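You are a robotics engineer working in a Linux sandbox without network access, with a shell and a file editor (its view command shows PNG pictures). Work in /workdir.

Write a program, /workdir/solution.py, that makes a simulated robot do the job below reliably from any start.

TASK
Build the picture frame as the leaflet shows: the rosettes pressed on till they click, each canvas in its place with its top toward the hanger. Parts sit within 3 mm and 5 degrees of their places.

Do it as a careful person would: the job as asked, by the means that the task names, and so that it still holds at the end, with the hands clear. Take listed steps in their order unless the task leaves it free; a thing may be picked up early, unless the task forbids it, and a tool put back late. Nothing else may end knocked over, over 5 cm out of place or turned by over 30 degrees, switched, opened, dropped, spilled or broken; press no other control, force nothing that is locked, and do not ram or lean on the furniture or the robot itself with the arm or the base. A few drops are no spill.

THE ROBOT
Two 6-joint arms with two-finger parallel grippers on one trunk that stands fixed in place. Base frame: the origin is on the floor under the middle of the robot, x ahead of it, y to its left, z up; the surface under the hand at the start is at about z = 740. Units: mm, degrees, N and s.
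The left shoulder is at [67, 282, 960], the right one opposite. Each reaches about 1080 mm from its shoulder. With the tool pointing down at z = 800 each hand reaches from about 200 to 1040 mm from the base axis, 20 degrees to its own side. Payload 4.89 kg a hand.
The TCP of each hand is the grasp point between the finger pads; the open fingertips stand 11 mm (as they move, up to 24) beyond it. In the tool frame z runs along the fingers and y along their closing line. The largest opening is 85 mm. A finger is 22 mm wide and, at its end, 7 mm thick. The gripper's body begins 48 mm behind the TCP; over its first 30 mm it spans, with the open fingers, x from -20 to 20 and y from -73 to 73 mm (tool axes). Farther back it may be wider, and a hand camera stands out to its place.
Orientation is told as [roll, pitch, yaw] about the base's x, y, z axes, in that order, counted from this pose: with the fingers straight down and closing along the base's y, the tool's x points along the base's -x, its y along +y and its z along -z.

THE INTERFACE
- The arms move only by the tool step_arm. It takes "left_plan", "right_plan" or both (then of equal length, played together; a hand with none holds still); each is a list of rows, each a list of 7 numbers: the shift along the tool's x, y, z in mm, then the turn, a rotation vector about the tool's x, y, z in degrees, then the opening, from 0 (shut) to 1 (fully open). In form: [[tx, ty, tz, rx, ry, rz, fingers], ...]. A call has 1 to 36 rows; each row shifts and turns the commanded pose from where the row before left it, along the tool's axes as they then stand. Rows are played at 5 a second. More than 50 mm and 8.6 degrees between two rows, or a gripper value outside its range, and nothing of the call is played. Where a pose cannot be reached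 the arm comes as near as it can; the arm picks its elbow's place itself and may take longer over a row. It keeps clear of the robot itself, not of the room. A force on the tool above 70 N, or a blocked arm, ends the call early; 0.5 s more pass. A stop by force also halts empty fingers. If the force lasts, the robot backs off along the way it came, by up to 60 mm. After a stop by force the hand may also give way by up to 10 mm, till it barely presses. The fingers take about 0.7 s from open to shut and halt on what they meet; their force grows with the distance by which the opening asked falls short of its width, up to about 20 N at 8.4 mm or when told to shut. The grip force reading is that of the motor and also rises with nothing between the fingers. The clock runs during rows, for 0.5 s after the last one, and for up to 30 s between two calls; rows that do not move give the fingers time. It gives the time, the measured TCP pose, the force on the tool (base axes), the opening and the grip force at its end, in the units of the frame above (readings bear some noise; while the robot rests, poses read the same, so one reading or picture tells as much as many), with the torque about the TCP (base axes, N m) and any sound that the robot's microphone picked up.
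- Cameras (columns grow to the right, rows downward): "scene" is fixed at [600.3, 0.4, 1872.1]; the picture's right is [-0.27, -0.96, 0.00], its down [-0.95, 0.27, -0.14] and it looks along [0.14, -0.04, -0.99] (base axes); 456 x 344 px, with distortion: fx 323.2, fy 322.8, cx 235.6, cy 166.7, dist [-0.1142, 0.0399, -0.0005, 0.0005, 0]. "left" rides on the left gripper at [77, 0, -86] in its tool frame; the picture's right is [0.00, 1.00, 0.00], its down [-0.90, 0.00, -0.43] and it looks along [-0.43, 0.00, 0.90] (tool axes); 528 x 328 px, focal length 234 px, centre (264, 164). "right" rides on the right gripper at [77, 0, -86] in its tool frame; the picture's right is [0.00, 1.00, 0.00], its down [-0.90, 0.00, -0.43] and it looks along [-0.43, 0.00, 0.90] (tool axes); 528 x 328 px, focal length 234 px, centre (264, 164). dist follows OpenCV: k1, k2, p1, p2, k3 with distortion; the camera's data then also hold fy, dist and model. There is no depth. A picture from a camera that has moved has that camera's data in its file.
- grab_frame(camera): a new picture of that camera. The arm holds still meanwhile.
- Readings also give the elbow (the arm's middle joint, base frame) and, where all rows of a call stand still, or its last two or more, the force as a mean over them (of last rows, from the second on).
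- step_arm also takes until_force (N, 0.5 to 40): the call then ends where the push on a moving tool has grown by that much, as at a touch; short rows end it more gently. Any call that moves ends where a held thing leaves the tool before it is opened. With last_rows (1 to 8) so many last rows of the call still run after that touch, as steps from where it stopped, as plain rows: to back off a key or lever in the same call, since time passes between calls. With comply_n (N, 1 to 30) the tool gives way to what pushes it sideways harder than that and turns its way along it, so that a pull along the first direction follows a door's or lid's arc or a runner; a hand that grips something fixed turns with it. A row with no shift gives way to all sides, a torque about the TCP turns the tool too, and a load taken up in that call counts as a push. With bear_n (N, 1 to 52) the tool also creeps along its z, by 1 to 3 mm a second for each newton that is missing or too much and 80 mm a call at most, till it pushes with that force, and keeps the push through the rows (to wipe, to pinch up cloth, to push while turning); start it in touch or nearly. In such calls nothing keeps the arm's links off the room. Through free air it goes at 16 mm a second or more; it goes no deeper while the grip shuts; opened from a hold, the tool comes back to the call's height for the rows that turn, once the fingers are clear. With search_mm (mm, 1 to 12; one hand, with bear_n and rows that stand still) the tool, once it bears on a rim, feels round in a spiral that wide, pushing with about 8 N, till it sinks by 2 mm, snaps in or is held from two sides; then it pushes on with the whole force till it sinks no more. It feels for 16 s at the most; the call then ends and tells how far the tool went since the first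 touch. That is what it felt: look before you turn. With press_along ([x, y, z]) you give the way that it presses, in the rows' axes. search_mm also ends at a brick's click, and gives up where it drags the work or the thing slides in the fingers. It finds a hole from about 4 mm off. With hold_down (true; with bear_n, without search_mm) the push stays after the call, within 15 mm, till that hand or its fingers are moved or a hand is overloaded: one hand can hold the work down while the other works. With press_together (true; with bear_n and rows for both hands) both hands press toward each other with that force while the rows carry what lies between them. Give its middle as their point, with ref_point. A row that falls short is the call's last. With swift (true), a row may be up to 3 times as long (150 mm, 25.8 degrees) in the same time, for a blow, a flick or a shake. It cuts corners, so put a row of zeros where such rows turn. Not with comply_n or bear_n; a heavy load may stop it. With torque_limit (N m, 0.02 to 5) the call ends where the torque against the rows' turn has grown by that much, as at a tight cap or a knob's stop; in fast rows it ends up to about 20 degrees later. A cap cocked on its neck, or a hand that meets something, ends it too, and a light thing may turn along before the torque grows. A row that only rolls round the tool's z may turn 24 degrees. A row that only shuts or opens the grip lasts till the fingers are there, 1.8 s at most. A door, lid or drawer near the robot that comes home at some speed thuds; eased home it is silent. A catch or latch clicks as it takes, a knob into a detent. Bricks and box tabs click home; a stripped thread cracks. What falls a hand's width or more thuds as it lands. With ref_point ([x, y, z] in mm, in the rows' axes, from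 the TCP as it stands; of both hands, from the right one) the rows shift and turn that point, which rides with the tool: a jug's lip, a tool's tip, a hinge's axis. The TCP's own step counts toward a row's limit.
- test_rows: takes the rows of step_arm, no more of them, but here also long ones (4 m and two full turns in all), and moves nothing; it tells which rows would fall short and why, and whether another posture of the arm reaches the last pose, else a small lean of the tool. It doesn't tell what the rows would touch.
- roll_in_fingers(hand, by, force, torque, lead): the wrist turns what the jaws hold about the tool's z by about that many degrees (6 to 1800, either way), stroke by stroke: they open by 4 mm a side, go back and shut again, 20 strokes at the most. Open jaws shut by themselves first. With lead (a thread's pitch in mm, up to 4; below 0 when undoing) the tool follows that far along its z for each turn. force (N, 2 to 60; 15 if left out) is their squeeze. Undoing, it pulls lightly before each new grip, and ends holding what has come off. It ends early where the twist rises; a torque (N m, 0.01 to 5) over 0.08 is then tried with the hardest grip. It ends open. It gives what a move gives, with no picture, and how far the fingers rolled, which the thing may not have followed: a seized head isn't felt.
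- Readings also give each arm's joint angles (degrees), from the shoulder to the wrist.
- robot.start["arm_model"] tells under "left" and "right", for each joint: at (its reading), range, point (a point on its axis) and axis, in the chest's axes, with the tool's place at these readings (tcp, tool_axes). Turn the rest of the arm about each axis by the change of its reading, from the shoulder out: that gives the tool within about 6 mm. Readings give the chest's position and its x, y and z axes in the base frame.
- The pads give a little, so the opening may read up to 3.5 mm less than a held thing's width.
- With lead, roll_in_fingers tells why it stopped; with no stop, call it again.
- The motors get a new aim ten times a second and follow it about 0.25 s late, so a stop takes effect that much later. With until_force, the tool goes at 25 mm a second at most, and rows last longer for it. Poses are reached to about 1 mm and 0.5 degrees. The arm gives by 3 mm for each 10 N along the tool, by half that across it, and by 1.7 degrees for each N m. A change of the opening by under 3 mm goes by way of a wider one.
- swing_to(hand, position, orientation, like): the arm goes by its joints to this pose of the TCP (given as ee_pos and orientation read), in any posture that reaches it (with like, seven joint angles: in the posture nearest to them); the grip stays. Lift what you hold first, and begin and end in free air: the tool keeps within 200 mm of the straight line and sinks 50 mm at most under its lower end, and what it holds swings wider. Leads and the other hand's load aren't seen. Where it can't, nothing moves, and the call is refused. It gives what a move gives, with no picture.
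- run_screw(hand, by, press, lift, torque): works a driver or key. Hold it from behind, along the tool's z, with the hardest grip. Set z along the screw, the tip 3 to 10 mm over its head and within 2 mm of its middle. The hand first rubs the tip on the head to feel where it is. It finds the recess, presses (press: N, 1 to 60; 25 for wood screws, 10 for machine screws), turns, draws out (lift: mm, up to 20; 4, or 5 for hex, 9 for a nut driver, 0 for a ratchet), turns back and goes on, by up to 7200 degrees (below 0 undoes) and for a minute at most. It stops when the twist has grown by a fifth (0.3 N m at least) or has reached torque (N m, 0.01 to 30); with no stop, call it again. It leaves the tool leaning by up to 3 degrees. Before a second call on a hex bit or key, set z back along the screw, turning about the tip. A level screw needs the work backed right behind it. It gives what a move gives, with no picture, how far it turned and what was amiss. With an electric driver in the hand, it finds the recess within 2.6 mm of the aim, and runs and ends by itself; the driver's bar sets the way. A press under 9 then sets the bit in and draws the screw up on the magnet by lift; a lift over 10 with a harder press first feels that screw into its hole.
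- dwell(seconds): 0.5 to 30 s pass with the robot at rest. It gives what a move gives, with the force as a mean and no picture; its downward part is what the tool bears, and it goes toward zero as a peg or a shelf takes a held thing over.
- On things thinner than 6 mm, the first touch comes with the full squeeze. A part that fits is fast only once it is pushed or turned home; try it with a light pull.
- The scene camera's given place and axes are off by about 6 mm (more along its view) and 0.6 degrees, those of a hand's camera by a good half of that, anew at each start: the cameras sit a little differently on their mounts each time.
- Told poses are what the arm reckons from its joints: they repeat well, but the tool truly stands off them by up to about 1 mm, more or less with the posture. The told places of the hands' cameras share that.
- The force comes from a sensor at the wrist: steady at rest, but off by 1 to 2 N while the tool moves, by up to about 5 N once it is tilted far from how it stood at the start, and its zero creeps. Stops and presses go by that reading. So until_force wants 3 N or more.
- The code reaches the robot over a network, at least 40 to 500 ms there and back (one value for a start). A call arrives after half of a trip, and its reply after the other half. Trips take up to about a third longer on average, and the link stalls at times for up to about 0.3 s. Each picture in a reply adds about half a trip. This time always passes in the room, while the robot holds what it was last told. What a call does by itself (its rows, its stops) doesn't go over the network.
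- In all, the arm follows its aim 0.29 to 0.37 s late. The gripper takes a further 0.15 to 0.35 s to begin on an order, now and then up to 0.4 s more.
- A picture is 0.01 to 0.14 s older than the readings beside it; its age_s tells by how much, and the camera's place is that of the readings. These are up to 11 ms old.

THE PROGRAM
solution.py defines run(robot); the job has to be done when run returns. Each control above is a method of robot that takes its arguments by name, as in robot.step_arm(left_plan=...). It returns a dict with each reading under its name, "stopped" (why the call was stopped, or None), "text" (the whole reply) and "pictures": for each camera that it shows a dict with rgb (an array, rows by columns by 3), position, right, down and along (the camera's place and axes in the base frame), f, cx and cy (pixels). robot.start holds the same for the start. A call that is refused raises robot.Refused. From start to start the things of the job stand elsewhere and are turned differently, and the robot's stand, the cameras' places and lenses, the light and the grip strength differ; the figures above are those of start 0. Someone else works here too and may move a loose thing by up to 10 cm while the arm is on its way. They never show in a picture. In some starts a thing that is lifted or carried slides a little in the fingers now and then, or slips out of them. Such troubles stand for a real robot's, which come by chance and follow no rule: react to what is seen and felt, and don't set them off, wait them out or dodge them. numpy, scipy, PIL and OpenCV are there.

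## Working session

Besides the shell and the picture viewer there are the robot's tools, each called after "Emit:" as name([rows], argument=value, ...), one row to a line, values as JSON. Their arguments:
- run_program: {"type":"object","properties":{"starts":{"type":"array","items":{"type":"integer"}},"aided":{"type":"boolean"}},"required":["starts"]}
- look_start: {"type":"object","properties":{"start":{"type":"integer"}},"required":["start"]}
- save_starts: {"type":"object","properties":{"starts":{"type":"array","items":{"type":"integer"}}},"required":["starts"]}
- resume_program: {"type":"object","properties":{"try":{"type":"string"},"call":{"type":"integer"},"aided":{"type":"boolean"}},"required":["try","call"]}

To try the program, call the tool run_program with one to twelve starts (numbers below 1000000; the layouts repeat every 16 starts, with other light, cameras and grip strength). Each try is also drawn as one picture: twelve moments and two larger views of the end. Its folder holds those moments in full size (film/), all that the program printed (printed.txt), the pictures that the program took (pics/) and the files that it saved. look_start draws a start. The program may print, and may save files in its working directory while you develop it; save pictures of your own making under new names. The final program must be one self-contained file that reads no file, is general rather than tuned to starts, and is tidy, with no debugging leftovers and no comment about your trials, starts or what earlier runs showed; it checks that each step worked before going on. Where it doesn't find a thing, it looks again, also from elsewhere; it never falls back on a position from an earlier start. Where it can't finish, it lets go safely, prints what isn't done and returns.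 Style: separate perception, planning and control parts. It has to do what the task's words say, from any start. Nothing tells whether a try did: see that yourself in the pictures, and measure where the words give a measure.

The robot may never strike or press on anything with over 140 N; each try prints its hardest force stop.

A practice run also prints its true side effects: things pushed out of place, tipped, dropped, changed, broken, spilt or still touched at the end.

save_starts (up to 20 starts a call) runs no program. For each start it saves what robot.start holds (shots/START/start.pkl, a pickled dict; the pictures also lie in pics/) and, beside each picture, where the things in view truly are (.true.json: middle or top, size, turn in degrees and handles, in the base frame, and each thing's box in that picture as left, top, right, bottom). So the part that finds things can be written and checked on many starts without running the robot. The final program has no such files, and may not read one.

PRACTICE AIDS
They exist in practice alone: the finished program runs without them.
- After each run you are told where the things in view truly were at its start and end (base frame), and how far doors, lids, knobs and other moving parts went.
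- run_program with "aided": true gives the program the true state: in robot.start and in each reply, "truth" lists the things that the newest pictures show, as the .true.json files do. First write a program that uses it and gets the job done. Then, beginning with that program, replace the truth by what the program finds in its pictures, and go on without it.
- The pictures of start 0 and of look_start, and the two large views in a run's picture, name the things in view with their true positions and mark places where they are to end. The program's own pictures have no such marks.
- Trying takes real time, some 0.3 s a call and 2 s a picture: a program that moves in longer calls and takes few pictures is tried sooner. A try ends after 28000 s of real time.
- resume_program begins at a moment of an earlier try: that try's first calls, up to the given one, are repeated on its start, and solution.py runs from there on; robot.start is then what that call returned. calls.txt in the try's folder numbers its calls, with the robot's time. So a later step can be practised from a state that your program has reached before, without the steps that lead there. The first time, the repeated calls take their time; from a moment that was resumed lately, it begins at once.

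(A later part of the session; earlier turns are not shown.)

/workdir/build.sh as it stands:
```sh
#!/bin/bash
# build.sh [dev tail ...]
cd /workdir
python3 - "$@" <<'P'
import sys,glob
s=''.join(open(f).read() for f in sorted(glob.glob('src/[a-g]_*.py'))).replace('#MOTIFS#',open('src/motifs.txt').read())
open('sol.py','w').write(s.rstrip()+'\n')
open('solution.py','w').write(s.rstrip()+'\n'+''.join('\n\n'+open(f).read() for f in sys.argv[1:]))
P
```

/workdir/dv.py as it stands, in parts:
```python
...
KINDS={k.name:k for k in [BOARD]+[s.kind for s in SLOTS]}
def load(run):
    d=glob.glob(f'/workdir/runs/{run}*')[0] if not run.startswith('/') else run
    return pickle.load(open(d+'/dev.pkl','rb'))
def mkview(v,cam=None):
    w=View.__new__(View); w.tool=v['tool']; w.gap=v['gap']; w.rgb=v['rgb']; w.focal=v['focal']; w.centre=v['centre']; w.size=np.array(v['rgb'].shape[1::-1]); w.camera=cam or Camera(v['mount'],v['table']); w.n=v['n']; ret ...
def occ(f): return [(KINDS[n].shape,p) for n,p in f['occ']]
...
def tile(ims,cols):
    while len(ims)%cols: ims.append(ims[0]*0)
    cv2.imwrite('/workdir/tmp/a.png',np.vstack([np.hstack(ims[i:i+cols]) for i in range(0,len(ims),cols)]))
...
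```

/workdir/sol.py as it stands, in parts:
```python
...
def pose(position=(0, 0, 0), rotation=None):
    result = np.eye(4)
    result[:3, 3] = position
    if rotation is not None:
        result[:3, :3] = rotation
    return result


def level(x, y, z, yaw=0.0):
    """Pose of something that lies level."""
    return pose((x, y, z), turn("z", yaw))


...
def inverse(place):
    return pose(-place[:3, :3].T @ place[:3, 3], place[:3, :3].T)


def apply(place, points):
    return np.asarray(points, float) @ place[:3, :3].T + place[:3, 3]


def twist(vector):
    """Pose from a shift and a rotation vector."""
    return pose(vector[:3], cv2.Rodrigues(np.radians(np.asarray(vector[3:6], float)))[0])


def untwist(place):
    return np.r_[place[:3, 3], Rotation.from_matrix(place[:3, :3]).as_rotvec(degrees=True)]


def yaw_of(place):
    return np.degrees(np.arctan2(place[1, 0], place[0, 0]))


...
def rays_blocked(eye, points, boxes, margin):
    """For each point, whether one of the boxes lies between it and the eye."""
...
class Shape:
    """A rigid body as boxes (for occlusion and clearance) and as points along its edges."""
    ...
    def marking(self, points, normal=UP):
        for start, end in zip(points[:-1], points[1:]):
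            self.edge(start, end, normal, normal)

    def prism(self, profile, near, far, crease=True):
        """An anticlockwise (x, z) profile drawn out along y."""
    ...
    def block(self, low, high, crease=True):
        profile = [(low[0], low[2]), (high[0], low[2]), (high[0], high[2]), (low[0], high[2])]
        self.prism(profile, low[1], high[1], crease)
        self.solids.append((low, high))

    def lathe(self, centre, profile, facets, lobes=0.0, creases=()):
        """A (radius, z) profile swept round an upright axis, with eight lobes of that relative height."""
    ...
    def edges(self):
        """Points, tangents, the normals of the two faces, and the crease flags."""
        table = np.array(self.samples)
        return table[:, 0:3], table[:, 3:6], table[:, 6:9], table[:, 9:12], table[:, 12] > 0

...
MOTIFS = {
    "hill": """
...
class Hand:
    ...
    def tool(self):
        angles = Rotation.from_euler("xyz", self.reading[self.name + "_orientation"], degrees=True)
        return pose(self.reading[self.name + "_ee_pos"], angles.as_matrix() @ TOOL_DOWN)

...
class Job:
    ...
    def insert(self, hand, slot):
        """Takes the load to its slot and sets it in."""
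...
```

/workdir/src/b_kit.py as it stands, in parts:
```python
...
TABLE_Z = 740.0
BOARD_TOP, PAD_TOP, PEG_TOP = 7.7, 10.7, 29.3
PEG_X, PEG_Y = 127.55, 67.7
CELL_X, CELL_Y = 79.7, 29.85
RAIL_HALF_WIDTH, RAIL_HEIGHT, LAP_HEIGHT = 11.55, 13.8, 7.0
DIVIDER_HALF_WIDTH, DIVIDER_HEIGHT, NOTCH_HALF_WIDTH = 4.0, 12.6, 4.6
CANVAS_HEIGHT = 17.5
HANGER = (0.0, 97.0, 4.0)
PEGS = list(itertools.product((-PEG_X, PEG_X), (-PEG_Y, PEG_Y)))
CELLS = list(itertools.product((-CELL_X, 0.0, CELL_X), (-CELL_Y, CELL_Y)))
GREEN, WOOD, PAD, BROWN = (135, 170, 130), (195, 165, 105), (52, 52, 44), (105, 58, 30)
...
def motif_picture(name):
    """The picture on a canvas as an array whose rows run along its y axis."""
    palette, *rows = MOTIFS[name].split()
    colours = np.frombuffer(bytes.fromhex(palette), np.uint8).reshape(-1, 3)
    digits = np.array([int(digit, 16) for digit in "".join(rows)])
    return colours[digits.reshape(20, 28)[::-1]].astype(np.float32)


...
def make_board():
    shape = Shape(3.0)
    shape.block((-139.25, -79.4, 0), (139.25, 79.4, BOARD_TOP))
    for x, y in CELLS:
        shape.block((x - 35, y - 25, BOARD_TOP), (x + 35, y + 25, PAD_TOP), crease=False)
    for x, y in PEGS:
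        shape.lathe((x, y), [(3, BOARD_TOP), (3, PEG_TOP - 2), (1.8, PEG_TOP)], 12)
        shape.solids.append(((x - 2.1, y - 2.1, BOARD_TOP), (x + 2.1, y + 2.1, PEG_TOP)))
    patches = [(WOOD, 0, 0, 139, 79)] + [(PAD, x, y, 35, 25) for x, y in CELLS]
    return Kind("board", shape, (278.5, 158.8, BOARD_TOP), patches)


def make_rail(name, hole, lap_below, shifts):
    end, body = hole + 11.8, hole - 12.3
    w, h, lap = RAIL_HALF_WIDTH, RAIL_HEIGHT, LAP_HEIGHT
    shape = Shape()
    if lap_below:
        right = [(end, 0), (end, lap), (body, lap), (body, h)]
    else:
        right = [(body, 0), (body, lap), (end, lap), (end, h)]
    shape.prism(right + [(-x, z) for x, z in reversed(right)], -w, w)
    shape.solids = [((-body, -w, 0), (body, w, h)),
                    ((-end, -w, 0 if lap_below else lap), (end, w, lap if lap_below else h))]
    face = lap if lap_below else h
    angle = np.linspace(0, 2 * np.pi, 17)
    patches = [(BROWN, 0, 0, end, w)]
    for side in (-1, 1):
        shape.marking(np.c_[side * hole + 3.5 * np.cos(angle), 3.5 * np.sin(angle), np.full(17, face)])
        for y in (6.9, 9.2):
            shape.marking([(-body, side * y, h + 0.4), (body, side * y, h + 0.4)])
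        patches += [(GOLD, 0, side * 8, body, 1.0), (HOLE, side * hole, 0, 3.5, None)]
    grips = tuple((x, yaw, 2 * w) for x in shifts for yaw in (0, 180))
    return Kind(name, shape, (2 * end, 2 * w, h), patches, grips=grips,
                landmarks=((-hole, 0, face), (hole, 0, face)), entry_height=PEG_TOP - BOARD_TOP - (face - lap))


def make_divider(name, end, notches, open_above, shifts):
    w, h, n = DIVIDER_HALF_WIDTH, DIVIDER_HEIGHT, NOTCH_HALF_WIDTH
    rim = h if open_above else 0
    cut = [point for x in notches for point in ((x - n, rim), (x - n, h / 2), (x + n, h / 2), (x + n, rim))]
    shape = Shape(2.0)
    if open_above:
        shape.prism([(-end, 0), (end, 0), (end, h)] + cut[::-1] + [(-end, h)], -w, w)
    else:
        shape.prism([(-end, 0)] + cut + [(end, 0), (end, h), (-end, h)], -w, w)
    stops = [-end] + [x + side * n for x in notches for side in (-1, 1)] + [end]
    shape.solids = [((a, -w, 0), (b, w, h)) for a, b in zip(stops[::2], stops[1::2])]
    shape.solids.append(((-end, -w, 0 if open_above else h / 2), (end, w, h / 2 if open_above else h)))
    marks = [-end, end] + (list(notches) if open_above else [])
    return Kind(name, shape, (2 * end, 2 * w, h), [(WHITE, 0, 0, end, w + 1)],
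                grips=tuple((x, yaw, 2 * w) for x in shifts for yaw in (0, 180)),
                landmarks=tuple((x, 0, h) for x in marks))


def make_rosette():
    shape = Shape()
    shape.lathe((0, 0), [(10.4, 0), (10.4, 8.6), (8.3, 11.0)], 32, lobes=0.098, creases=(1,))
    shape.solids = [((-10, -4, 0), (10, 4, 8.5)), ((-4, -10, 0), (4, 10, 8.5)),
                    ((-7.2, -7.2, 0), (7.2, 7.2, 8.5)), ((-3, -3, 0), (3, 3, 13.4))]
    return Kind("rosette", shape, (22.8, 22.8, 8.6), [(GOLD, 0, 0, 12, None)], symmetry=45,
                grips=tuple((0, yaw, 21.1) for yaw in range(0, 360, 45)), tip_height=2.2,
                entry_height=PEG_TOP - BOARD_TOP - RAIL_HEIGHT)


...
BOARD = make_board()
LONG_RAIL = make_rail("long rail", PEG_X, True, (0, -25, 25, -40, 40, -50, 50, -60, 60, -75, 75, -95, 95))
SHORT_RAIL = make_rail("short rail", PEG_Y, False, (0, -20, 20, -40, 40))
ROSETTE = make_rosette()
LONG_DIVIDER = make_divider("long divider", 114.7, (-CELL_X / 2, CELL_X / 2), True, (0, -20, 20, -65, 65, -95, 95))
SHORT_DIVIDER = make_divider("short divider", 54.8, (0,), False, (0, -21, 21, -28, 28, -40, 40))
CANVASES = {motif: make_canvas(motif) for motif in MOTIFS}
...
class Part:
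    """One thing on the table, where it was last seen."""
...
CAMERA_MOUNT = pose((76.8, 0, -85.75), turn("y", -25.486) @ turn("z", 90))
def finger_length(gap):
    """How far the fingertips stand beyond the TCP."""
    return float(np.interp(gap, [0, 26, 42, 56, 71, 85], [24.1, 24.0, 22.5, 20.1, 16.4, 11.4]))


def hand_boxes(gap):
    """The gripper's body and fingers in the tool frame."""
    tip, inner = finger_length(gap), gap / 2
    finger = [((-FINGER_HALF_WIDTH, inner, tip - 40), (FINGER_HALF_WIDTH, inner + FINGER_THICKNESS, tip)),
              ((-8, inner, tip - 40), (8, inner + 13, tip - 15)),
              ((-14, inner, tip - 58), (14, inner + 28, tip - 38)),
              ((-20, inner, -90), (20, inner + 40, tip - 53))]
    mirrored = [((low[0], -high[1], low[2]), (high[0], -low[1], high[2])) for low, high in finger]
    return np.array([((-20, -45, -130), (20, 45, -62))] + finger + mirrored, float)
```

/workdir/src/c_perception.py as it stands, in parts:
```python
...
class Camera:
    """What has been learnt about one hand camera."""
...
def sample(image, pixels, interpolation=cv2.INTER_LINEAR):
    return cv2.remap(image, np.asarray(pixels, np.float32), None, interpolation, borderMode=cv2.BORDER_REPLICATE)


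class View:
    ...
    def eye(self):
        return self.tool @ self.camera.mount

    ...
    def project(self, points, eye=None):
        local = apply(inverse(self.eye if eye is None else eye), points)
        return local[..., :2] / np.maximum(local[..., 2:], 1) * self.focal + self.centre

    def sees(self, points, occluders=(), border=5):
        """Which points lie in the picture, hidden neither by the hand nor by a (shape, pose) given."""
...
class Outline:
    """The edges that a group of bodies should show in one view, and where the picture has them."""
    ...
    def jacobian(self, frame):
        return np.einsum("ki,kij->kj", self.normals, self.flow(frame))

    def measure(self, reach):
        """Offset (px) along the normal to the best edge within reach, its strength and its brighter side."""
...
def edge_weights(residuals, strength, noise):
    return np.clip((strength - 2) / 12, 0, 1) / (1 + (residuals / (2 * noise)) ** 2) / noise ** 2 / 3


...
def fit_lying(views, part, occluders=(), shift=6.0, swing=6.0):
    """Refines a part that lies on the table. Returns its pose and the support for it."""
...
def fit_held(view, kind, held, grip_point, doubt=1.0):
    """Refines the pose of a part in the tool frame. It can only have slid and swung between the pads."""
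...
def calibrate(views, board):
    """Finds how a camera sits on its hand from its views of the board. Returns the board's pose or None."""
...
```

View /workdir/tmp/a.png

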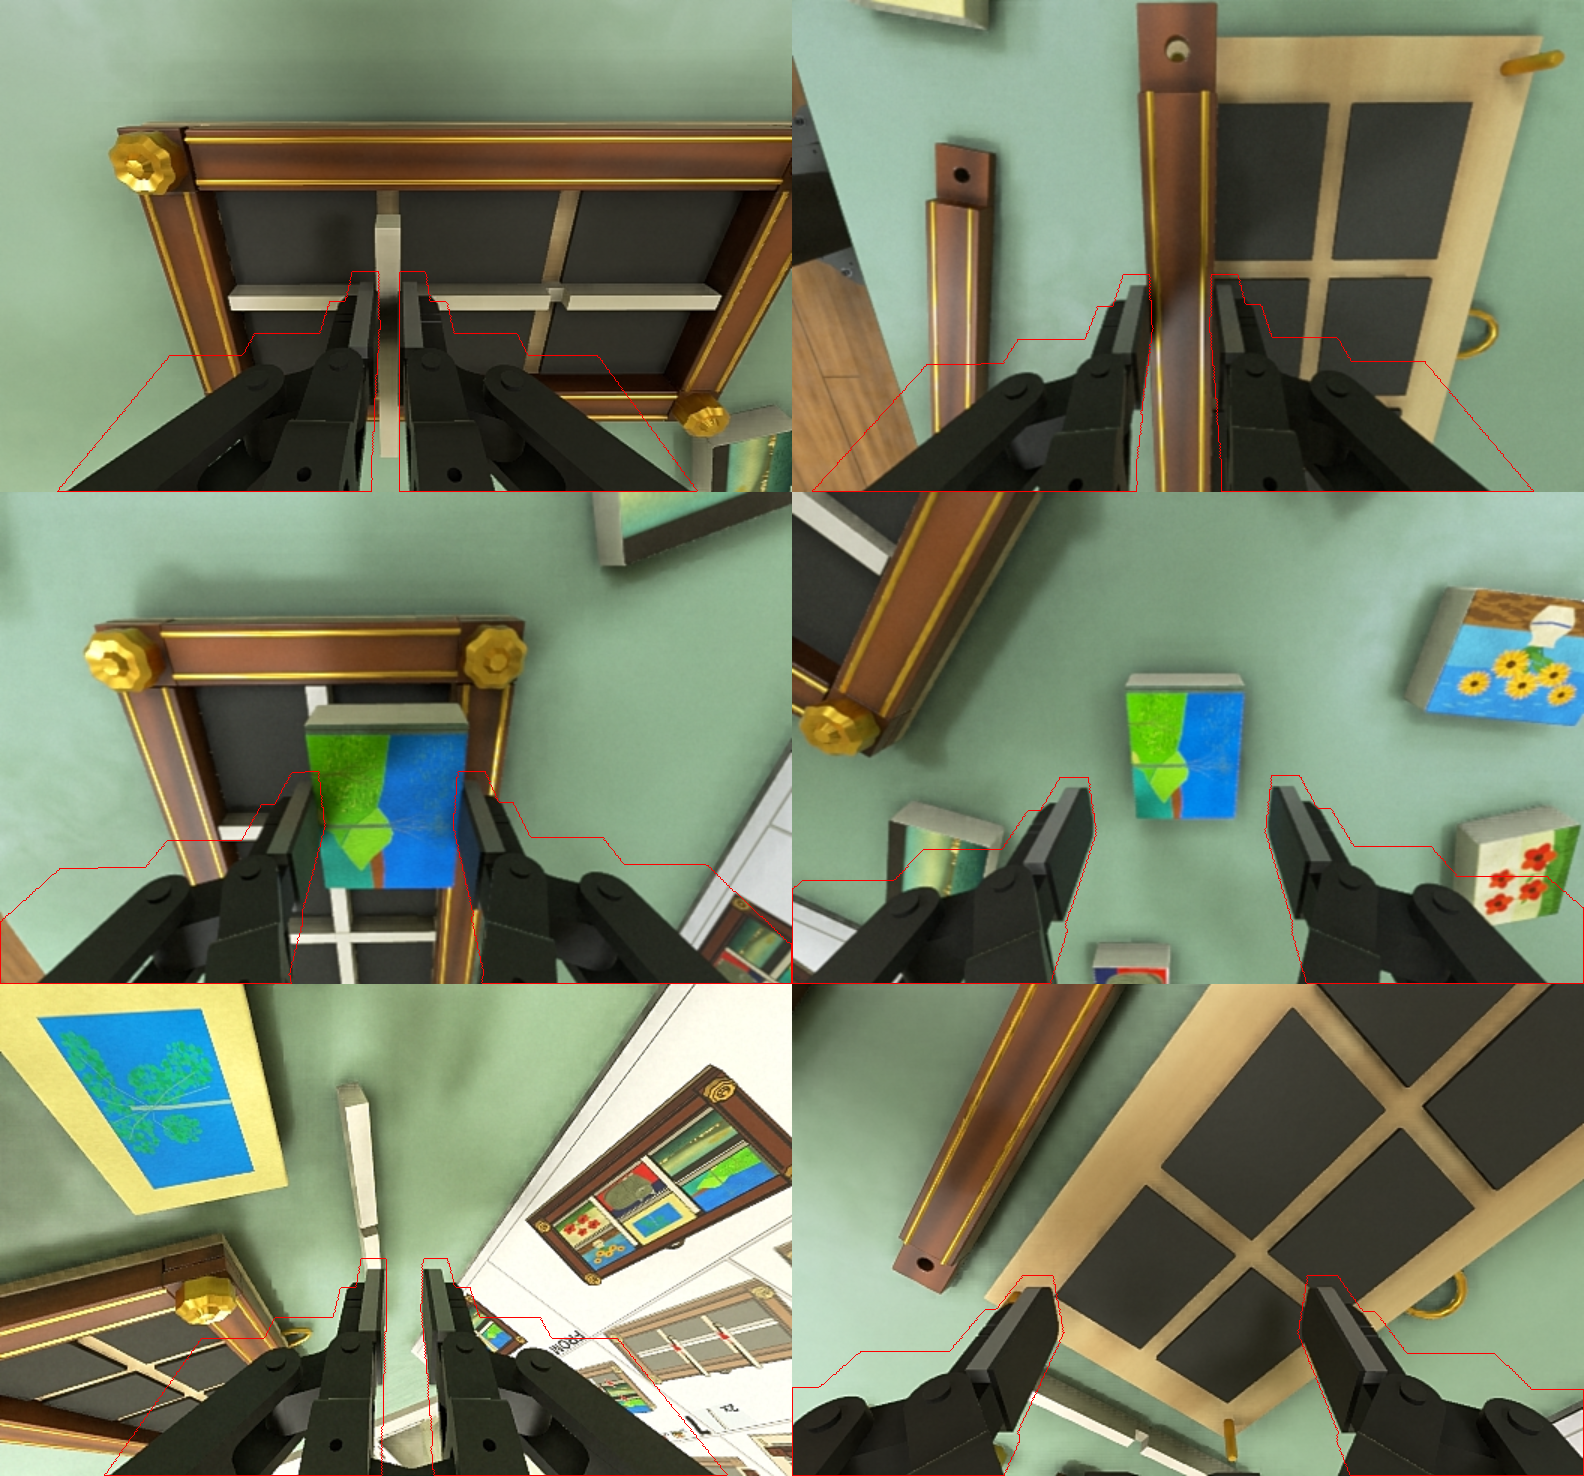

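```bash
cd /workdir; sed -i 's/(20, 45, -62))/(20, 45, -59))/' src/b_kit.py; ./build.sh src/dev.py
cat > tmp/ba.py <<'P'
"""bundle adjustment of kit dims over the views of some runs"""
import sys,time; sys.path.insert(0,'/workdir')
from dv import *
import scipy.sparse as sp, scipy.sparse.linalg as spl
np.set_printoptions(precision=2,suppress=True,linewidth=200)
P0=dict(bx=139.55,by=79.7,bh=8.0,px=35,py=25,ph=11.0,pegh=29.2,pegr=3,rw=11.575,rh=14.0,lap=7.0,lap2=7.0,rend=12.0,rbody=12.0,hr=3.6,sy=8.05,sw=1.15,sz=0.4,
 dw=4.0,dh=12.6,dl=114.7,ds=54.85,nw=4.7,nd=6.3,cx=35,cy=25,ch=18.0,rr=10.4,rz=8.6,lob=0.098)
def shapes(p):
    S={}; g={}
    def mark(sh,name,tags): tags+= [name]*(len(sh.samples)-len(tags))
    sh=Shape(3.0); t=[]; sh.block((-p['bx'],-p['by'],0),(p['bx'],p['by'],p['bh'])); mark(sh,'board',t)
    for x,y in CELLS: sh.block((x-p['px'],y-p['py'],p['bh']),(x+p['px'],y+p['py'],p['ph']),crease=False)
    mark(sh,'pad',t)
    for x,y in PEGS:
        sh.lathe((x,y),[(p['pegr'],p['bh']),(p['pegr'],p['pegh']-2),(1.8,p['pegh'])],12); sh.solids.append(((x-2.1,y-2.1,8),(x+2.1,y+2.1,29)))
    mark(sh,'peg',t); S['board']=sh; g['board']=t
    for name,hole,below in (('long rail',PEG_X,True),('short rail',PEG_Y,False)):
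        end,body=hole+p['rend'],hole-p['rbody']; w,h,lap=p['rw'],p['rh'],p['lap' if below else 'lap2']; sh=Shape(2.53); t=[]
        right=[(end,0),(end,lap),(body,lap),(body,h)] if below else [(body,0),(body,lap),(end,lap),(end,h)]
        sh.prism(right+[(-x,z) for x,z in reversed(right)],-w,w); mark(sh,'rail',t)
        sh.solids=[((-body,-w,0),(body,w,h)),((-end,-w,0 if below else lap),(end,w,lap if below else h))]
        face=lap if below else h; a=np.linspace(0,2*np.pi,17)
        for s in (-1,1):
            sh.marking(np.c_[s*hole+p['hr']*np.cos(a),p['hr']*np.sin(a),np.full(17,face)]); mark(sh,'hole',t)
            for y in (p['sy']-p['sw'],p['sy']+p['sw']): sh.marking([(-body,s*y,h+p['sz']),(body,s*y,h+p['sz'])])
            mark(sh,'stripe',t)
        S[name]=sh; g[name]=t
    for name,end,notches,above in (('long divider',p['dl'],(-CELL_X/2,CELL_X/2),True),('short divider',p['ds'],(0,),False)):
        w,h,n=p['dw'],p['dh'],p['nw']; rim=h if above else 0; d=p['nd']; sh=Shape(2.03)
        cut=[q for x in notches for q in ((x-n,rim),(x-n,d),(x+n,d),(x+n,rim))]
        sh.prism([(-end,0),(end,0),(end,h)]+cut[::-1]+[(-end,h)] if above else [(-end,0)]+cut+[(end,0),(end,h),(-end,h)],-w,w)
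        stops=[-end]+[x+s*n for x in notches for s in (-1,1)]+[end]
        sh.solids=[((a,-w,0),(b,w,h)) for a,b in zip(stops[::2],stops[1::2])]+[((-end,-w,0 if above else d),(end,w,d if above else h))]
        S[name]=sh; g[name]=['div']*len(sh.samples)
    sh=Shape(2.03); sh.block((-p['cx'],-p['cy'],0),(p['cx'],p['cy'],p['ch']))
    for m in MOTIFS: S[m+' canvas']=sh; g[m+' canvas']=['canvas']*len(sh.samples)
    sh=Shape(); sh.lathe((0,0),[(p['rr'],0),(p['rr'],p['rz']),(8.3,11.0)],32,lobes=p['lob'],creases=(1,)); sh.solids=ROSETTE.shape.solids; S['rosette']=sh; g['rosette']=['ros']*len(sh.samples)
    return S,g
def vis(view,shape,place,occl):
    points,tangents,normals,other,creases=shape.edges; eye=apply(inverse(place),view.eye[:3,3])
    f,o=((n*(eye-points)).sum(1)>0 for n in (normals,other)); i=np.flatnonzero((f!=o)|(f&creases))
    i=i[~rays_blocked(eye,points[i],shape.boxes,-0.15)]; return i[view.sees(apply(place,points[i]),occl)]
def zof(name,place,p,held):
    if held: return place[2,3]
    if place[2,3]<743: return 740.0
    return 740+(p['ph'] if 'canvas' in name else p['bh']+p['rh'] if name=='rosette' else p['bh'])
obs=[]
for r in sys.argv[1].split(','):
    D=load(r); st=D['states'][min(D['states'])]
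    for v in D['views'][8:]:
        cam=Camera(st['cams'][v['hand']][0]); B=[]
        if 8<=v['n']<24: B=[['board',st['board'],False]]; oc=[(KINDS[n].shape,q) for n,q in st['loose']]
        else:
            oc=[]; F={f['what']:f for f in v['fits']}
            if 'board' in F and F['board']['support']>.45:
                f=F['board']; m=f['after']@inverse(f['before']); B=[['board',f['after'],False]]+[[n,m@q,False] for n,q in f['occ'][1:]]
                if 'fitted' in F: B.append([F['fitted']['kind'],F['fitted']['after'],False])
                elif 'held' in F: B.append([F['held']['kind'],F['held']['after'],True])
            elif 'lying' in F and len(v['fits'])==1 and F['lying']['support']>.5: B=[[F['lying']['kind'],F['lying']['after'],False]]; oc=occ(F['lying'])
        if B: obs.append(dict(run=r,v=v,cam=(r,v['hand']),mount=cam.mount,B=B,oc=oc,c=np.zeros(6),bv=[np.zeros(6) for _ in B]))
for o in obs:
    for b in o['B']:
        if not b[2]: b[1]=level(*b[1][:3,3],yaw_of(b[1]))
cams=sorted({o['cam'] for o in obs}); CM={c:np.zeros(6) for c in cams}
p=dict(P0); names=list(P0); bleed=0.0
FIX=dict(dw=.01,rw=.01,cy=.01,cx=.01,lob=.02)
for it,reach in enumerate((2.5,1.5,1.5,1.2)):
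    S,g=shapes(p); dS=[shapes({**p,n:p[n]+1e-3})[0] for n in names]
    dP={k:np.stack([(d[k].edges[0]-S[k].edges[0])/1e-3 for d in dS],2) for k in S}
    nG=len(names)+1+6*len(cams); H=np.zeros((nG,nG)); gG=np.zeros(nG); keep=[]; stats={}
    for o in obs:
        w=mkview(o['v'],Camera(o['mount']@twist(CM[o['cam']]))); base=w.tool; w.tool=base@twist(o['c'])
        bodies=[]
        for (n,q,held),bv in zip(o['B'],o['bv']):
            q=q.copy(); q[2,3]=zof(n,q,p,held); bodies.append((S[n],q@twist(bv)))
        nL=6+6*len(bodies); rows=[]
        for k,((n,q0,held),(sh,q)) in enumerate(zip(o['B'],bodies)):
            oc=o['oc']+bodies[:k]+bodies[k+1:]; i=vis(w,sh,q,oc)
            if len(i)<6: continue
            ol=Outline(w,[(sh,q)],oc); off,s,side=ol.measure(reach)
            J3=np.stack([((w.project(ol.points+.05*e)-ol.pixels)/.05*ol.normals).sum(1) for e in np.eye(3)],1)
            JG=np.zeros((len(i),nG)); JG[:,:len(names)]=np.einsum('ki,kij->kj',J3@q[:3,:3],dP[n][i])
            if not held and q0[2,3]>743:
                for m in (['ph'] if 'canvas' in n else ['bh','rh'] if n=='rosette' else ['bh']): JG[:,names.index(m)]+=J3[:,2]
            JG[:,len(names)]=-side; c0=len(names)+1+6*cams.index(o['cam']); JG[:,c0:c0+6]=-ol.jacobian(w.eye)
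            JL=np.zeros((len(i),nL)); JL[:,:6]=-ol.jacobian(w.tool); JL[:,6+6*k:12+6*k]=ol.jacobian(q)
            res=off+side*bleed; W=edge_weights(res,s,max(.25,reach/6)); rows.append((JG,JL,res,W))
            for tag in set(g[n]):
                m=(np.array(g[n])[i]==tag)
                if m.any(): stats.setdefault(tag,[]).append(np.c_[res[m],s[m],side[m]])
        if not rows: keep.append(None); continue
        JG,JL,res,W=(np.concatenate(x) for x in zip(*rows))
        sig=np.concatenate([[.3,.3,.3,.05,.05,.05]]+[[3,3,2,1,1,3] if b[2] else [3,3,.02,.01,.01,3] for b in o['B']]); cur=np.concatenate([o['c']]+o['bv'])
        A=JL.T@(JL*W[:,None])+np.diag(sig**-2.); Bm=JL.T@(JG*W[:,None]); b=JL.T@(W*res)-cur/sig**2
        Ai=np.linalg.solve(A,np.c_[Bm,b]); H+=JG.T@(JG*W[:,None])-Bm.T@Ai[:,:-1]; gG+=JG.T@(W*res)-Bm.T@Ai[:,-1]; keep.append(Ai)
    sig=np.r_[[FIX.get(n,1.) for n in names],.3,np.tile([1,1,1,.1,.1,.1],len(cams))]; cur=np.r_[[p[n]-P0[n] for n in names],bleed,np.concatenate([CM[c] for c in cams])]
    H+=np.diag(sig**-2.); d=np.linalg.solve(H,gG-cur/sig**2)
    for n,x in zip(names,d): p[n]+=x
    bleed+=d[len(names)]
    for j,c in enumerate(cams): CM[c]=CM[c]+d[len(names)+1+6*j:][:6]
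    for o,Ai in zip(obs,keep):
        if Ai is not None:
            l=Ai[:,-1]-Ai[:,:-1]@d; o['c']=o['c']+l[:6]; o['bv']=[bv+l[6+6*k:12+6*k] for k,bv in enumerate(o['bv'])]
    print(it,' '.join(f'{n}={p[n]:.2f}' for n in names),f'bleed={bleed:.3f}',flush=True)
for t,x in stats.items():
    x=np.vstack(x); k=x[:,1]>3.5; print(f'{t:8s} n {len(x)} strong {k.mean():.2f} med|r| {np.median(abs(x[k,0])):.2f} in.5 {(abs(x[k,0])<.5).mean():.2f} side {np.median(x[k,0]*x[k,2]):.2f}')
for c in cams: print(c,CM[c])
print('per view std',np.std([o['c'] for o in obs],0))
pickle.dump((p,[(o['run'],o['v']['n'],o['c'],o['bv'],[b[0] for b in o['B']]) for o in obs],CM),open('tmp/ba.pkl','wb'))
P
time python3 tmp/ba.py 011_start0,011_start7,011_start9,011_start15
```

```text
0 bx=139.26 by=79.42 bh=7.63 px=34.91 py=24.89 ph=10.37 pegh=28.85 pegr=2.98 rw=11.52 rh=13.64 lap=6.60 lap2=7.29 rend=11.92 rbody=12.37 hr=3.55 sy=8.04 sw=0.98 sz=0.33 dw=4.05 dh=12.53 dl=114.91 ds=54.94 nw=4.49 nd=5.91 cx=35.01 cy=24.98 ch=17.41 rr=10.50 rz=8.49 lob=0.10 bleed=-0.033
1 bx=139.18 by=79.35 bh=7.46 px=34.92 py=24.91 ph=10.19 pegh=28.81 pegr=3.02 rw=11.53 rh=13.67 lap=6.55 lap2=7.45 rend=11.94 rbody=12.49 hr=3.57 sy=8.04 sw=0.92 sz=0.34 dw=4.04 dh=12.52 dl=114.97 ds=54.96 nw=4.49 nd=5.74 cx=35.01 cy=24.96 ch=17.32 rr=10.51 rz=8.50 lob=0.10 bleed=0.007
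2 bx=139.15 by=79.32 bh=7.37 px=34.93 py=24.93 ph=10.10 pegh=28.75 pegr=3.03 rw=11.54 rh=13.61 lap=6.45 lap2=7.41 rend=11.97 rbody=12.54 hr=3.59 sy=8.04 sw=0.90 sz=0.33 dw=4.03 dh=12.51 dl=114.99 ds=54.97 nw=4.50 nd=5.66 cx=35.01 cy=24.96 ch=17.27 rr=10.52 rz=8.52 lob=0.10 bleed=0.027
3 bx=139.13 by=79.31 bh=7.34 px=34.94 py=24.93 ph=10.08 pegh=28.74 pegr=3.04 rw=11.54 rh=13.62 lap=6.45 lap2=7.43 rend=11.99 rbody=12.58 hr=3.60 sy=8.04 sw=0.88 sz=0.32 dw=4.03 dh=12.51 dl=115.01 ds=54.96 nw=4.51 nd=5.63 cx=35.01 cy=24.95 ch=17.23 rr=10.53 rz=8.54 lob=0.10 bleed=0.039
peg      n 3440 strong 0.97 med|r| 0.14 in.5 0.90 side 0.02
pad      n 42873 strong 0.98 med|r| 0.12 in.5 0.94 side -0.00
board    n 16879 strong 0.97 med|r| 0.17 in.5 0.85 side 0.07
hole     n 1738 strong 0.96 med|r| 0.24 in.5 0.75 side 0.02
rail     n 34502 strong 0.94 med|r| 0.20 in.5 0.83 side 0.02
stripe   n 55745 strong 0.99 med|r| 0.22 in.5 0.80 side -0.02
ros      n 5230 strong 0.95 med|r| 0.21 in.5 0.80 side 0.08
div      n 11026 strong 0.98 med|r| 0.10 in.5 0.95 side -0.01
canvas   n 6081 strong 0.96 med|r| 0.15 in.5 0.85 side 0.01
('011_start0', 'left') [ 0.13 -0.36  0.24 -0.01  0.03  0.02]
('011_start0', 'right') [ 0.33 -0.44  0.66  0.   -0.09  0.06]
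('011_start15', 'left') [ 0.25 -0.08  0.92  0.   -0.07  0.06]
('011_start15', 'right') [ 0.19 -0.24  0.15  0.   -0.04  0.14]
('011_start7', 'left') [-0.11 -0.53  0.8  -0.04  0.03 -0.04]
('011_start7', 'right') [ 0.03 -0.36  0.5   0.03 -0.07  0.04]
('011_start9', 'left') [ 0.41 -0.43  0.27  0.06 -0.09  0.11]
('011_start9', 'right') [-0.27 -0.34  0.12 -0.02  0.1  -0.04]
per view std [0.06 0.01 0.31 0.05 0.05 0.01]
real	0m59.820s
user	1m42.031s
sys	0m1.553s
```

```bash
cd /workdir; python3 - <<'P'
s=open('tmp/ba.py').read()
s=s.replace("lob=0.098)","lob=0.098,z0=0.0)")
s=s.replace("            JG[:,len(names)]=-side;","            low=(sh.edges[0][i,2]<.01)&(not held); JG[:,names.index('z0')]=J3[:,2]*low; off=off-J3[:,2]*low*p['z0']\n            JG[:,len(names)]=-side;")
s=s.replace("bx=139.55,by=79.7","bx=139.13,by=79.28").replace("lap=7.0,lap2=7.0,rend=12.0,rbody=12.0","lap=6.6,lap2=7.4,rend=12.0,rbody=12.43").replace("sw=1.15","sw=0.9").replace("nw=4.7,nd=6.3","nw=4.5,nd=5.9").replace("dl=114.7","dl=114.9")
s=s.replace("            for tag in set(g[n]):","            stats.setdefault('low',[]).append(np.c_[res[low],s[low],side[low]])\n            for tag in set(g[n]):")
open('tmp/ba.py','w').write(s)
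P
time python3 tmp/ba.py 011_start0,011_start7,011_start9,011_start15 | tail -21
```

```text
2 bx=139.11 by=79.29 bh=7.47 px=34.94 py=24.94 ph=10.19 pegh=28.84 pegr=3.04 rw=11.53 rh=13.66 lap=6.51 lap2=7.46 rend=11.98 rbody=12.59 hr=3.60 sy=8.04 sw=0.86 sz=0.32 dw=4.02 dh=12.63 dl=114.92 ds=54.94 nw=4.51 nd=5.70 cx=35.01 cy=24.95 ch=17.35 rr=10.52 rz=8.61 lob=0.10 z0=0.29 bleed=0.047
3 bx=139.10 by=79.30 bh=7.46 px=34.94 py=24.94 ph=10.19 pegh=28.86 pegr=3.05 rw=11.54 rh=13.66 lap=6.50 lap2=7.49 rend=12.00 rbody=12.61 hr=3.60 sy=8.04 sw=0.86 sz=0.32 dw=4.02 dh=12.66 dl=114.91 ds=54.95 nw=4.51 nd=5.72 cx=35.01 cy=24.95 ch=17.33 rr=10.53 rz=8.61 lob=0.10 z0=0.31 bleed=0.051
low      n 5435 strong 0.93 med|r| 0.25 in.5 0.67 side 0.14
peg      n 3446 strong 0.97 med|r| 0.14 in.5 0.89 side 0.02
board    n 16795 strong 0.98 med|r| 0.17 in.5 0.84 side 0.06
pad      n 42813 strong 0.98 med|r| 0.11 in.5 0.95 side -0.00
stripe   n 55708 strong 0.99 med|r| 0.23 in.5 0.80 side -0.04
rail     n 34715 strong 0.94 med|r| 0.20 in.5 0.82 side 0.02
hole     n 1742 strong 0.96 med|r| 0.25 in.5 0.75 side 0.03
ros      n 5205 strong 0.95 med|r| 0.23 in.5 0.79 side 0.10
div      n 11078 strong 0.98 med|r| 0.10 in.5 0.95 side -0.01
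canvas   n 6082 strong 0.96 med|r| 0.15 in.5 0.85 side 0.01
('011_start0', 'left') [ 0.09 -0.32  0.17 -0.01  0.03  0.02]
('011_start0', 'right') [ 0.35 -0.34  0.56 -0.01 -0.09  0.09]
('011_start15', 'left') [ 0.22 -0.04  0.86 -0.   -0.07  0.05]
('011_start15', 'right') [ 0.21 -0.16  0.06  0.01 -0.05  0.15]
('011_start7', 'left') [-0.14 -0.51  0.71 -0.04  0.04 -0.05]
('011_start7', 'right') [ 0.07 -0.32  0.42  0.03 -0.07  0.05]
('011_start9', 'left') [ 0.36 -0.36  0.15  0.06 -0.08  0.11]
('011_start9', 'right') [-0.25 -0.34 -0.   -0.02  0.1  -0.04]
per view std [0.06 0.01 0.31 0.05 0.05 0.01]
real	0m59.297s
user	1m41.648s
sys	0m1.543s
```

```bash
cd /workdir; python3 - <<'P'
s=open('src/b_kit.py').read()
s=s.replace("7.7, 10.7, 29.3","7.55, 10.3, 29.0").replace("11.55, 13.8, 7.0","11.55, 13.7, 7.0").replace("4.0, 12.6, 4.6","4.0, 12.65, 4.55").replace("CANVAS_HEIGHT = 17.5","CANVAS_HEIGHT = 17.4")
s=s.replace("(-139.25, -79.4, 0), (139.25, 79.4, BOARD_TOP)","(-139.12, -79.3, 0), (139.12, 79.3, BOARD_TOP)").replace("(278.5, 158.8, BOARD_TOP)","(278.3, 158.6, BOARD_TOP)")
s=s.replace("end, body = hole + 11.8, hole - 12.3\n    w, h, lap = RAIL_HALF_WIDTH, RAIL_HEIGHT, LAP_HEIGHT","end, body = hole + 12.0, hole - 12.55\n    w, h, lap = RAIL_HALF_WIDTH, RAIL_HEIGHT, 6.5 if lap_below else 7.4")
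s=s.replace("RAIL_HALF_WIDTH, RAIL_HEIGHT, LAP_HEIGHT = 11.55, 13.7, 7.0","RAIL_HALF_WIDTH, RAIL_HEIGHT = 11.55, 13.7")
s=s.replace("3.5 * np.cos(angle), 3.5 * np.sin(angle)","3.6 * np.cos(angle), 3.6 * np.sin(angle)").replace("for y in (6.9, 9.2):","for y in (7.15, 8.9):").replace("h + 0.4","h + 0.3")
s=s.replace("entry_height=PEG_TOP - BOARD_TOP - (face - lap))","entry_height=PEG_TOP - BOARD_TOP - (0 if lap_below else lap))")
s=s.replace("    cut = [point for x in notches for point in ((x - n, rim), (x - n, h / 2), (x + n, h / 2), (x + n, rim))]","    floor = 5.8 if open_above else h - 5.8\n    cut = [point for x in notches for point in ((x - n, rim), (x - n, floor), (x + n, floor), (x + n, rim))]")
s=s.replace("0 if open_above else h / 2), (end, w, h / 2 if open_above else h)","0 if open_above else floor), (end, w, floor if open_above else h)")
s=s.replace("114.7","114.85").replace("54.8,","54.9,").replace("[(10.4, 0), (10.4, 8.6)","[(10.5, 0), (10.5, 8.6)").replace("(0, yaw, 21.1)","(0, yaw, 22.3)")
open('src/b_kit.py','w').write(s)
P
./build.sh src/dev.py
cat > tmp/recal.py <<'P'
import sys; sys.path.insert(0,'/workdir')
from dv import *
np.set_printoptions(precision=2,suppress=True,linewidth=200)
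out={}
for r in ('011_start0','011_start7','011_start9','011_start15'):
    D=load(r); st=D['states'][min(D['states'])]
    for name,idx in (('right',range(8,16)),('left',range(16,24))):
        cam=Camera(CAMERA_MOUNT,st['cams'][name][2]); b=calibrate([mkview(D['views'][i],cam) for i in idx],st['board'])
        print(r,name,b[:3,3],round(yaw_of(b),2),untwist(inverse(st['cams'][name][0])@cam.mount)); out[r,name]=cam
pickle.dump(out,open('tmp/cams.pkl','wb'))
P
python3 tmp/recal.py
cat > tmp/h1.py <<'P'
import sys; sys.path.insert(0,'/workdir')
from dv import *
np.set_printoptions(precision=2,suppress=True,linewidth=200)
C=pickle.load(open('tmp/cams.pkl','rb'))
for r in ('011_start0','011_start7','011_start9','011_start15'):
    D=load(r); V=D['views']; print(r)
    for a,b in zip(V[24:],V[25:]):
        if a['fits'] and b['fits'] and a['fits'][0]['what']=='lying' and b['fits'][0]['what']=='held':
            k=KINDS[a['fits'][0]['kind']]; cam=C[r,a['hand']]; wa,wb=mkview(a,cam),mkview(b,cam)
            pl,s=fit_lying([wa],Part(k,a['fits'][0]['after']),occ(a['fits'][0]),1.5)
            old=inverse(wb.tool)@b['fits'][0]['before']; d=pl[:3,3]-a['fits'][0]['after'][:3,3]; d=wa.tool[:3,:3].T@d*(1,0,1); held=pose(d)@old
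            h,s2=fit_held(wb,k,held,np.array([0,0,finger_length(wb.gap)-4]))
            print(f'  {k.name[:13]:13s} {b["n"]:3d} {s:.2f} {s2:.2f}',untwist(inverse(held)@h),'y',h[1,3].round(2),'fwd',np.sign(held[0,0]))
P
python3 tmp/h1.py
```

```text
011_start0 right [895.13 -49.64 740.84] -90.02 [-0.05  0.   -0.02 -0.01  0.01  0.03]
011_start0 left [895.3  -50.6  739.97] -89.9 [-0.02 -0.12  0.17 -0.01  0.   -0.03]
011_start7 right [861.4  -45.52 740.43] -88.72 [-0.05 -0.11  0.23 -0.01  0.02  0.  ]
011_start7 left [861.07 -45.62 740.66] -88.73 [ 0.05 -0.09  0.08 -0.02 -0.02  0.01]
011_start9 right [841.92  55.64 740.06] -90.36 [-0.05 -0.13  0.1  -0.02  0.02 -0.  ]
011_start9 left [842.45  55.63 740.81] -90.06 [ 0.04 -0.07  0.07 -0.02 -0.01 -0.01]
011_start15 right [861.56 -48.54 740.04] 86.66 [-0.03 -0.17  0.17 -0.03  0.01  0.03]
011_start15 left [861.42 -49.   740.25] 86.53 [ 0.02 -0.17  0.33 -0.01 -0.01  0.01]
011_start0
  long rail      26 0.93 0.86 [ 0.31 -0.21 -0.74 -0.01  0.47  0.1 ] y -0.21 fwd -1.0
  long rail      31 0.93 0.96 [ 0.21  0.19 -0.65  0.71  0.25 -0.14] y 0.19 fwd -1.0
  short rail     36 0.82 0.88 [-0.2  -0.    0.86 -0.17  0.26  0.05] y -0.0 fwd -1.0
  short rail     41 0.99 0.96 [-0.16  0.16  0.26  0.12  0.2   0.4 ] y 0.16 fwd -1.0
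  rosette        48 0.76 0.87 [ 0.05 -0.01  0.02  0.01 -0.02  0.61] y -0.01 fwd -1.0
  rosette        52 0.66 0.83 [-0.06  0.07  0.03  0.07  0.02 -0.37] y 0.06 fwd -1.0
  rosette        56 0.82 0.77 [-0.1  -0.13 -0.01 -0.01  0.17 -0.46] y -0.13 fwd -1.0
  rosette        60 0.70 0.92 [ 1.04 -1.36  0.03  0.06 -0.03  1.75] y -0.03 fwd -1.0
  long divider   64 0.91 0.80 [ 0.07 -0.14  0.78  0.36 -0.28 -0.06] y -0.14 fwd -1.0
  long divider   67 1.00 0.82 [-0.8  -0.11  1.42 -0.13  0.81 -0.06] y -0.11 fwd -1.0
011_start7
  long rail      26 0.73 0.85 [ 0.39 -0.33  0.51 -0.07  0.32 -0.2 ] y -0.33 fwd -1.0
  long rail      31 0.73 0.72 [-0.04 -0.3   0.1   0.24  0.15  0.26] y 0.3 fwd 1.0
  short rail     36 0.86 0.90 [-0.05 -0.04  0.51 -0.13  0.08  0.12] y -0.04 fwd -1.0
  short rail     41 0.91 0.95 [-0.66  0.1  -0.71 -0.27  0.12 -0.64] y 0.1 fwd -1.0
  short rail     44 0.93 0.71 [-0.03 -0.1   0.77 -0.1   0.33  0.02] y -0.1 fwd -1.0
  rosette        49 0.75 0.86 [ 0.09  0.05 -0.01 -0.03  0.12 -0.47] y 0.05 fwd -1.0
  rosette        53 0.57 0.88 [-0.01 -0.06 -0.    0.    0.1  -0.48] y -0.06 fwd -1.0
  rosette        59 0.60 0.78 [-0.04  0.03  0.01 -0.    0.08 -0.15] y 0.03 fwd -1.0
  rosette        63 0.90 0.80 [ 0.3  -0.06  0.05 -0.   -0.25 -1.68] y -0.06 fwd -1.0
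  long divider   67 0.91 0.89 [-0.32 -0.11  0.32 -0.19  0.23 -0.12] y -0.11 fwd -1.0
  long divider   70 0.92 0.73 [-0.68  0.    1.22  0.14  0.31  0.11] y 0.0 fwd -1.0
011_start9
  long rail      26 0.85 0.84 [ 0.19 -0.09 -0.03  0.23  0.48 -0.04] y -0.09 fwd -1.0
  long rail      33 0.82 0.80 [-0.15 -0.28 -0.53  0.18  0.64 -0.25] y -0.28 fwd -1.0
  short rail     38 0.85 0.92 [-0.08 -0.09  0.07  0.04  0.39 -0.06] y -0.09 fwd -1.0
  short rail     43 0.99 0.61 [-0.06 -0.14 -0.17  0.07 -0.05  0.01] y -0.14 fwd -1.0
  rosette        48 0.75 0.80 [ 0.78 -0.23  0.01 -0.    0.04  0.63] y -0.23 fwd -1.0
  rosette        52 0.89 0.94 [ 0.06 -0.06  0.02  0.01 -0.04  0.38] y -0.06 fwd -1.0
  rosette        56 0.79 0.76 [ 0.1  -0.03  0.03 -0.02 -0.07 -0.15] y -0.03 fwd -1.0
  rosette        60 0.88 0.83 [-0.31 -0.41  0.01 -0.04 -0.05 -1.58] y -0.16 fwd 1.0
  long divider   64 1.00 1.00 [ 0.43  0.16  0.69  0.32 -0.14 -0.11] y -0.16 fwd 1.0
  short divider  69 1.00 1.00 [-0.02 -0.16  0.32  0.14 -0.04 -0.18] y -0.16 fwd -1.0
  short divider  74 1.00 1.00 [-0.14 -0.14  0.5   0.09  0.2  -0.13] y -0.14 fwd -1.0
  hill canvas    81 0.98 0.99 [ 0.19 -0.09 -0.53 -0.15 -0.33  0.07] y -0.09 fwd -1.0
  palm canvas    91 0.93 0.98 [ 0.23  0.   -0.69  0.21 -0.17  0.05] y 0.0 fwd -1.0
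  poppy canvas   96 0.77 0.89 [ 0.29 -0.04  0.14  0.02  0.32  0.13] y -0.04 fwd -1.0
  cat canvas    105 0.77 0.91 [ 0.56  0.78 -1.38  0.39 -0.87  0.57] y 0.78 fwd -1.0
  sunflower can 110 0.94 0.99 [ 0.25  0.04 -0.69  0.1  -0.32  0.22] y 0.04 fwd -1.0
011_start15
  long rail      26 0.88 0.92 [-0.01 -0.24  0.47 -0.55 -0.12 -0.07] y -0.24 fwd -1.0
  long rail      31 0.69 0.25 [ 0.34  0.13  0.96 -0.25 -0.87  0.01] y 0.13 fwd -1.0
  short rail     40 0.93 0.90 [-0.09  0.01 -0.07 -0.06 -0.26 -0.07] y -0.01 fwd 1.0
  short rail     45 0.96 0.85 [ 0.36 -0.04 -0.17  0.03  0.01  0.19] y -0.04 fwd -1.0
  rosette        50 0.84 0.89 [ 0.09  0.2  -0.01  0.04  0.12 -0.82] y 0.2 fwd -1.0
  rosette        54 0.76 0.83 [-0.1   0.01 -0.02  0.01  0.16  0.09] y 0.01 fwd -1.0
  rosette        58 0.73 0.88 [-0.01 -0.03 -0.01  0.    0.15 -0.63] y -0.03 fwd -1.0
  rosette        62 0.84 0.75 [-1.14  0.97  0.04  0.   -0.07  2.34] y 0.17 fwd 1.0
  long divider   66 0.89 1.00 [-1.72  0.06  0.46  0.02  0.43 -0.03] y 0.06 fwd -1.0
  short divider  71 1.00 1.00 [-0.93  0.06  1.03 -0.06  1.2  -0.07] y 0.06 fwd -1.0
```

```bash
cd /workdir; cat tmp/mkmotifs.py | tail -22; head -12 src/motifs.txt; ls runs/011_start9; python3 - <<'P'
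import json,glob
f=glob.glob('/workdir/shots/9/**/*scene*.true.json',recursive=True); print(f); d=json.load(open(f[0])); print(str(d)[:600])
P
```

```text
import pickle,cv2,numpy as np
pics=pickle.load(open('tmp/motifs.pkl','rb')); cv2.setRNGSeed(1)
s='# Each picture: a palette of 16 colours, then 20 rows of 28 palette digits from its top down.\nMOTIFS = {\n'
for m,im in pics.items():
    t=cv2.resize(im.astype('f4'),(28,20),interpolation=cv2.INTER_AREA).reshape(-1,3)
    _,l,c=cv2.kmeans(t,16,None,(3,100,.01),10,cv2.KMEANS_PP_CENTERS)
    rows=[''.join('%x'%d for d in r) for r in l.reshape(20,28)]
    s+=f'    "{m}": """\n        '+bytes(np.clip(c.round(),0,255).astype('u1').ravel()).hex()+'\n'+'\n'.join('        '+' '.join(rows[i:i+3]) for i in range(0,20,3))+'""",\n'
open('src/motifs.txt','w').write(s+'}')
# Each picture: a palette of 16 colours, then 20 rows of 28 palette digits from its top down.
MOTIFS = {
    "hill": """
        73d82e0a8cde34cfb1738760b5f93022a5f293d25688e8157ae709c175345ccd831687cd559ebfdef55a2a8dbe0d99ec
        3ebbbbbbbbbbbbbebbbbbbbbb155 3e11111bb11111bebb11111111f5 3eb1f11b1bb11beeeb1111111ff5
        3eb11111111b11beb11111111ff5 3e111ff1111f11f5ffffffffff55 3e11ffffff111f55555555555555
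        3e111ff5ffffff55555555555555 3e111fffffffff55555555555555 3e111fff5fffff55555555555555
        3aeeb1ffffffffecaac555555555 308800aaa2b11a46444acccccccc 3088888877006446444469999999
        308887888887874644444493333a 30888877788888464444444a2222 3078877778877886444444462222
        3088887777787886744446a22222 30888877877878867006a2222222 308887877888888670a222222222
        3088887888888746a22222222222 3077777788884dd6222222222222""",
    "palm": """
calls.txt
dev.pkl
film
film.png
log.txt
pics
printed.txt
solution.py
['/workdir/shots/9/pics/000_scene.true.json']
{'time_s': 0.0, 'things': [{'name': 'backing board', 'centre': [853.0, 56.0, 754.0], 'size': [279.0, 182.0, 29.0], 'yaw': -90.0, 'tilt': 0, 'foot_top_z': [740.0, 769.0], 'box': [197, 114, 300, 204]}, {'name': 'long frame rail', 'centre': [650.0, 17.0, 747.0], 'size': [279.0, 23.0, 14.0], 'yaw': 78.0, 'tilt': 0, 'foot_top_z': [740.0, 754.0], 'box': [252, 181, 339, 222]}, {'name': 'short frame rail', 'centre': [753.0, -433.0, 747.0], 'size': [159.0, 23.0, 14.0], 'yaw': 136.0, 'tilt': 0, 'foot_top_z': [740.0, 754.0], 'box': [382, 76, 393, 119]}, {'name': 'long frame rail', 'centre': [729.0, 43.0,
```

```bash
cd /workdir; cat > tmp/mot2.py <<'P'
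import sys,json; sys.path.insert(0,'/workdir')
from dv import *
C=pickle.load(open('tmp/cams.pkl','rb')); acc={m:[] for m in MOTIFS}; cases=[]
x,y=np.meshgrid(np.arange(-34.75,35,.5),np.arange(24.75,-25,-.5))
for s in (0,7,9,15):
    r=f'011_start{s}'; D=load(r); st=D['states'][min(D['states'])]
    T=json.load(open(f'shots/{s}/pics/000_scene.true.json'))['things']
    for t in T:
        if 'canvas' not in t['name']: continue
        m=t['name'].split()[1]; k=CANVASES[m]; p0=level(*t['centre'][:2],740,t['yaw'])
        for v in D['views'][:80]:
            w=mkview(v,C[r,v['hand']]); pts=apply(p0,k.shape.corners)
            if not w.sees(pts).all(): continue
            pl,sup=fit_lying([w],Part(k,p0),(),3)
            if sup<.6: continue
            d=w.eye[:3,3]-pl[:3,3]; dist=np.linalg.norm(d); cases.append((r,v['n'],m,pl,dist,d[2]/dist))
            im=sample(w.rgb.astype('f4'),w.project(apply(pl,np.dstack([x,y,x*0+CANVAS_HEIGHT]))),cv2.INTER_CUBIC)
            acc[m].append((im*np.array(GREEN)/w.camera.table_colour,(d[2]/dist)**2/max(dist,170)**3))
pics={m:sum(i*w for i,w in a)/sum(w for _,w in a) for m,a in acc.items()}; print({m:len(a) for m,a in acc.items()})
pickle.dump(pics,open('tmp/motifs.pkl','wb')); pickle.dump(cases,open('tmp/mcases.pkl','wb'))
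old=[cv2.resize(motif_picture(m)[::-1],(280,200),interpolation=0) for m in pics]
tile([np.clip(i[...,::-1],0,255).astype('u1') for i in [cv2.resize(i,(280,200)) for i in pics.values()]+old],6)
P
python3 tmp/mot2.py
```

```text
{'hill': 13, 'palm': 16, 'sunflower': 15, 'harbour': 14, 'cat': 11, 'poppy': 18}
```

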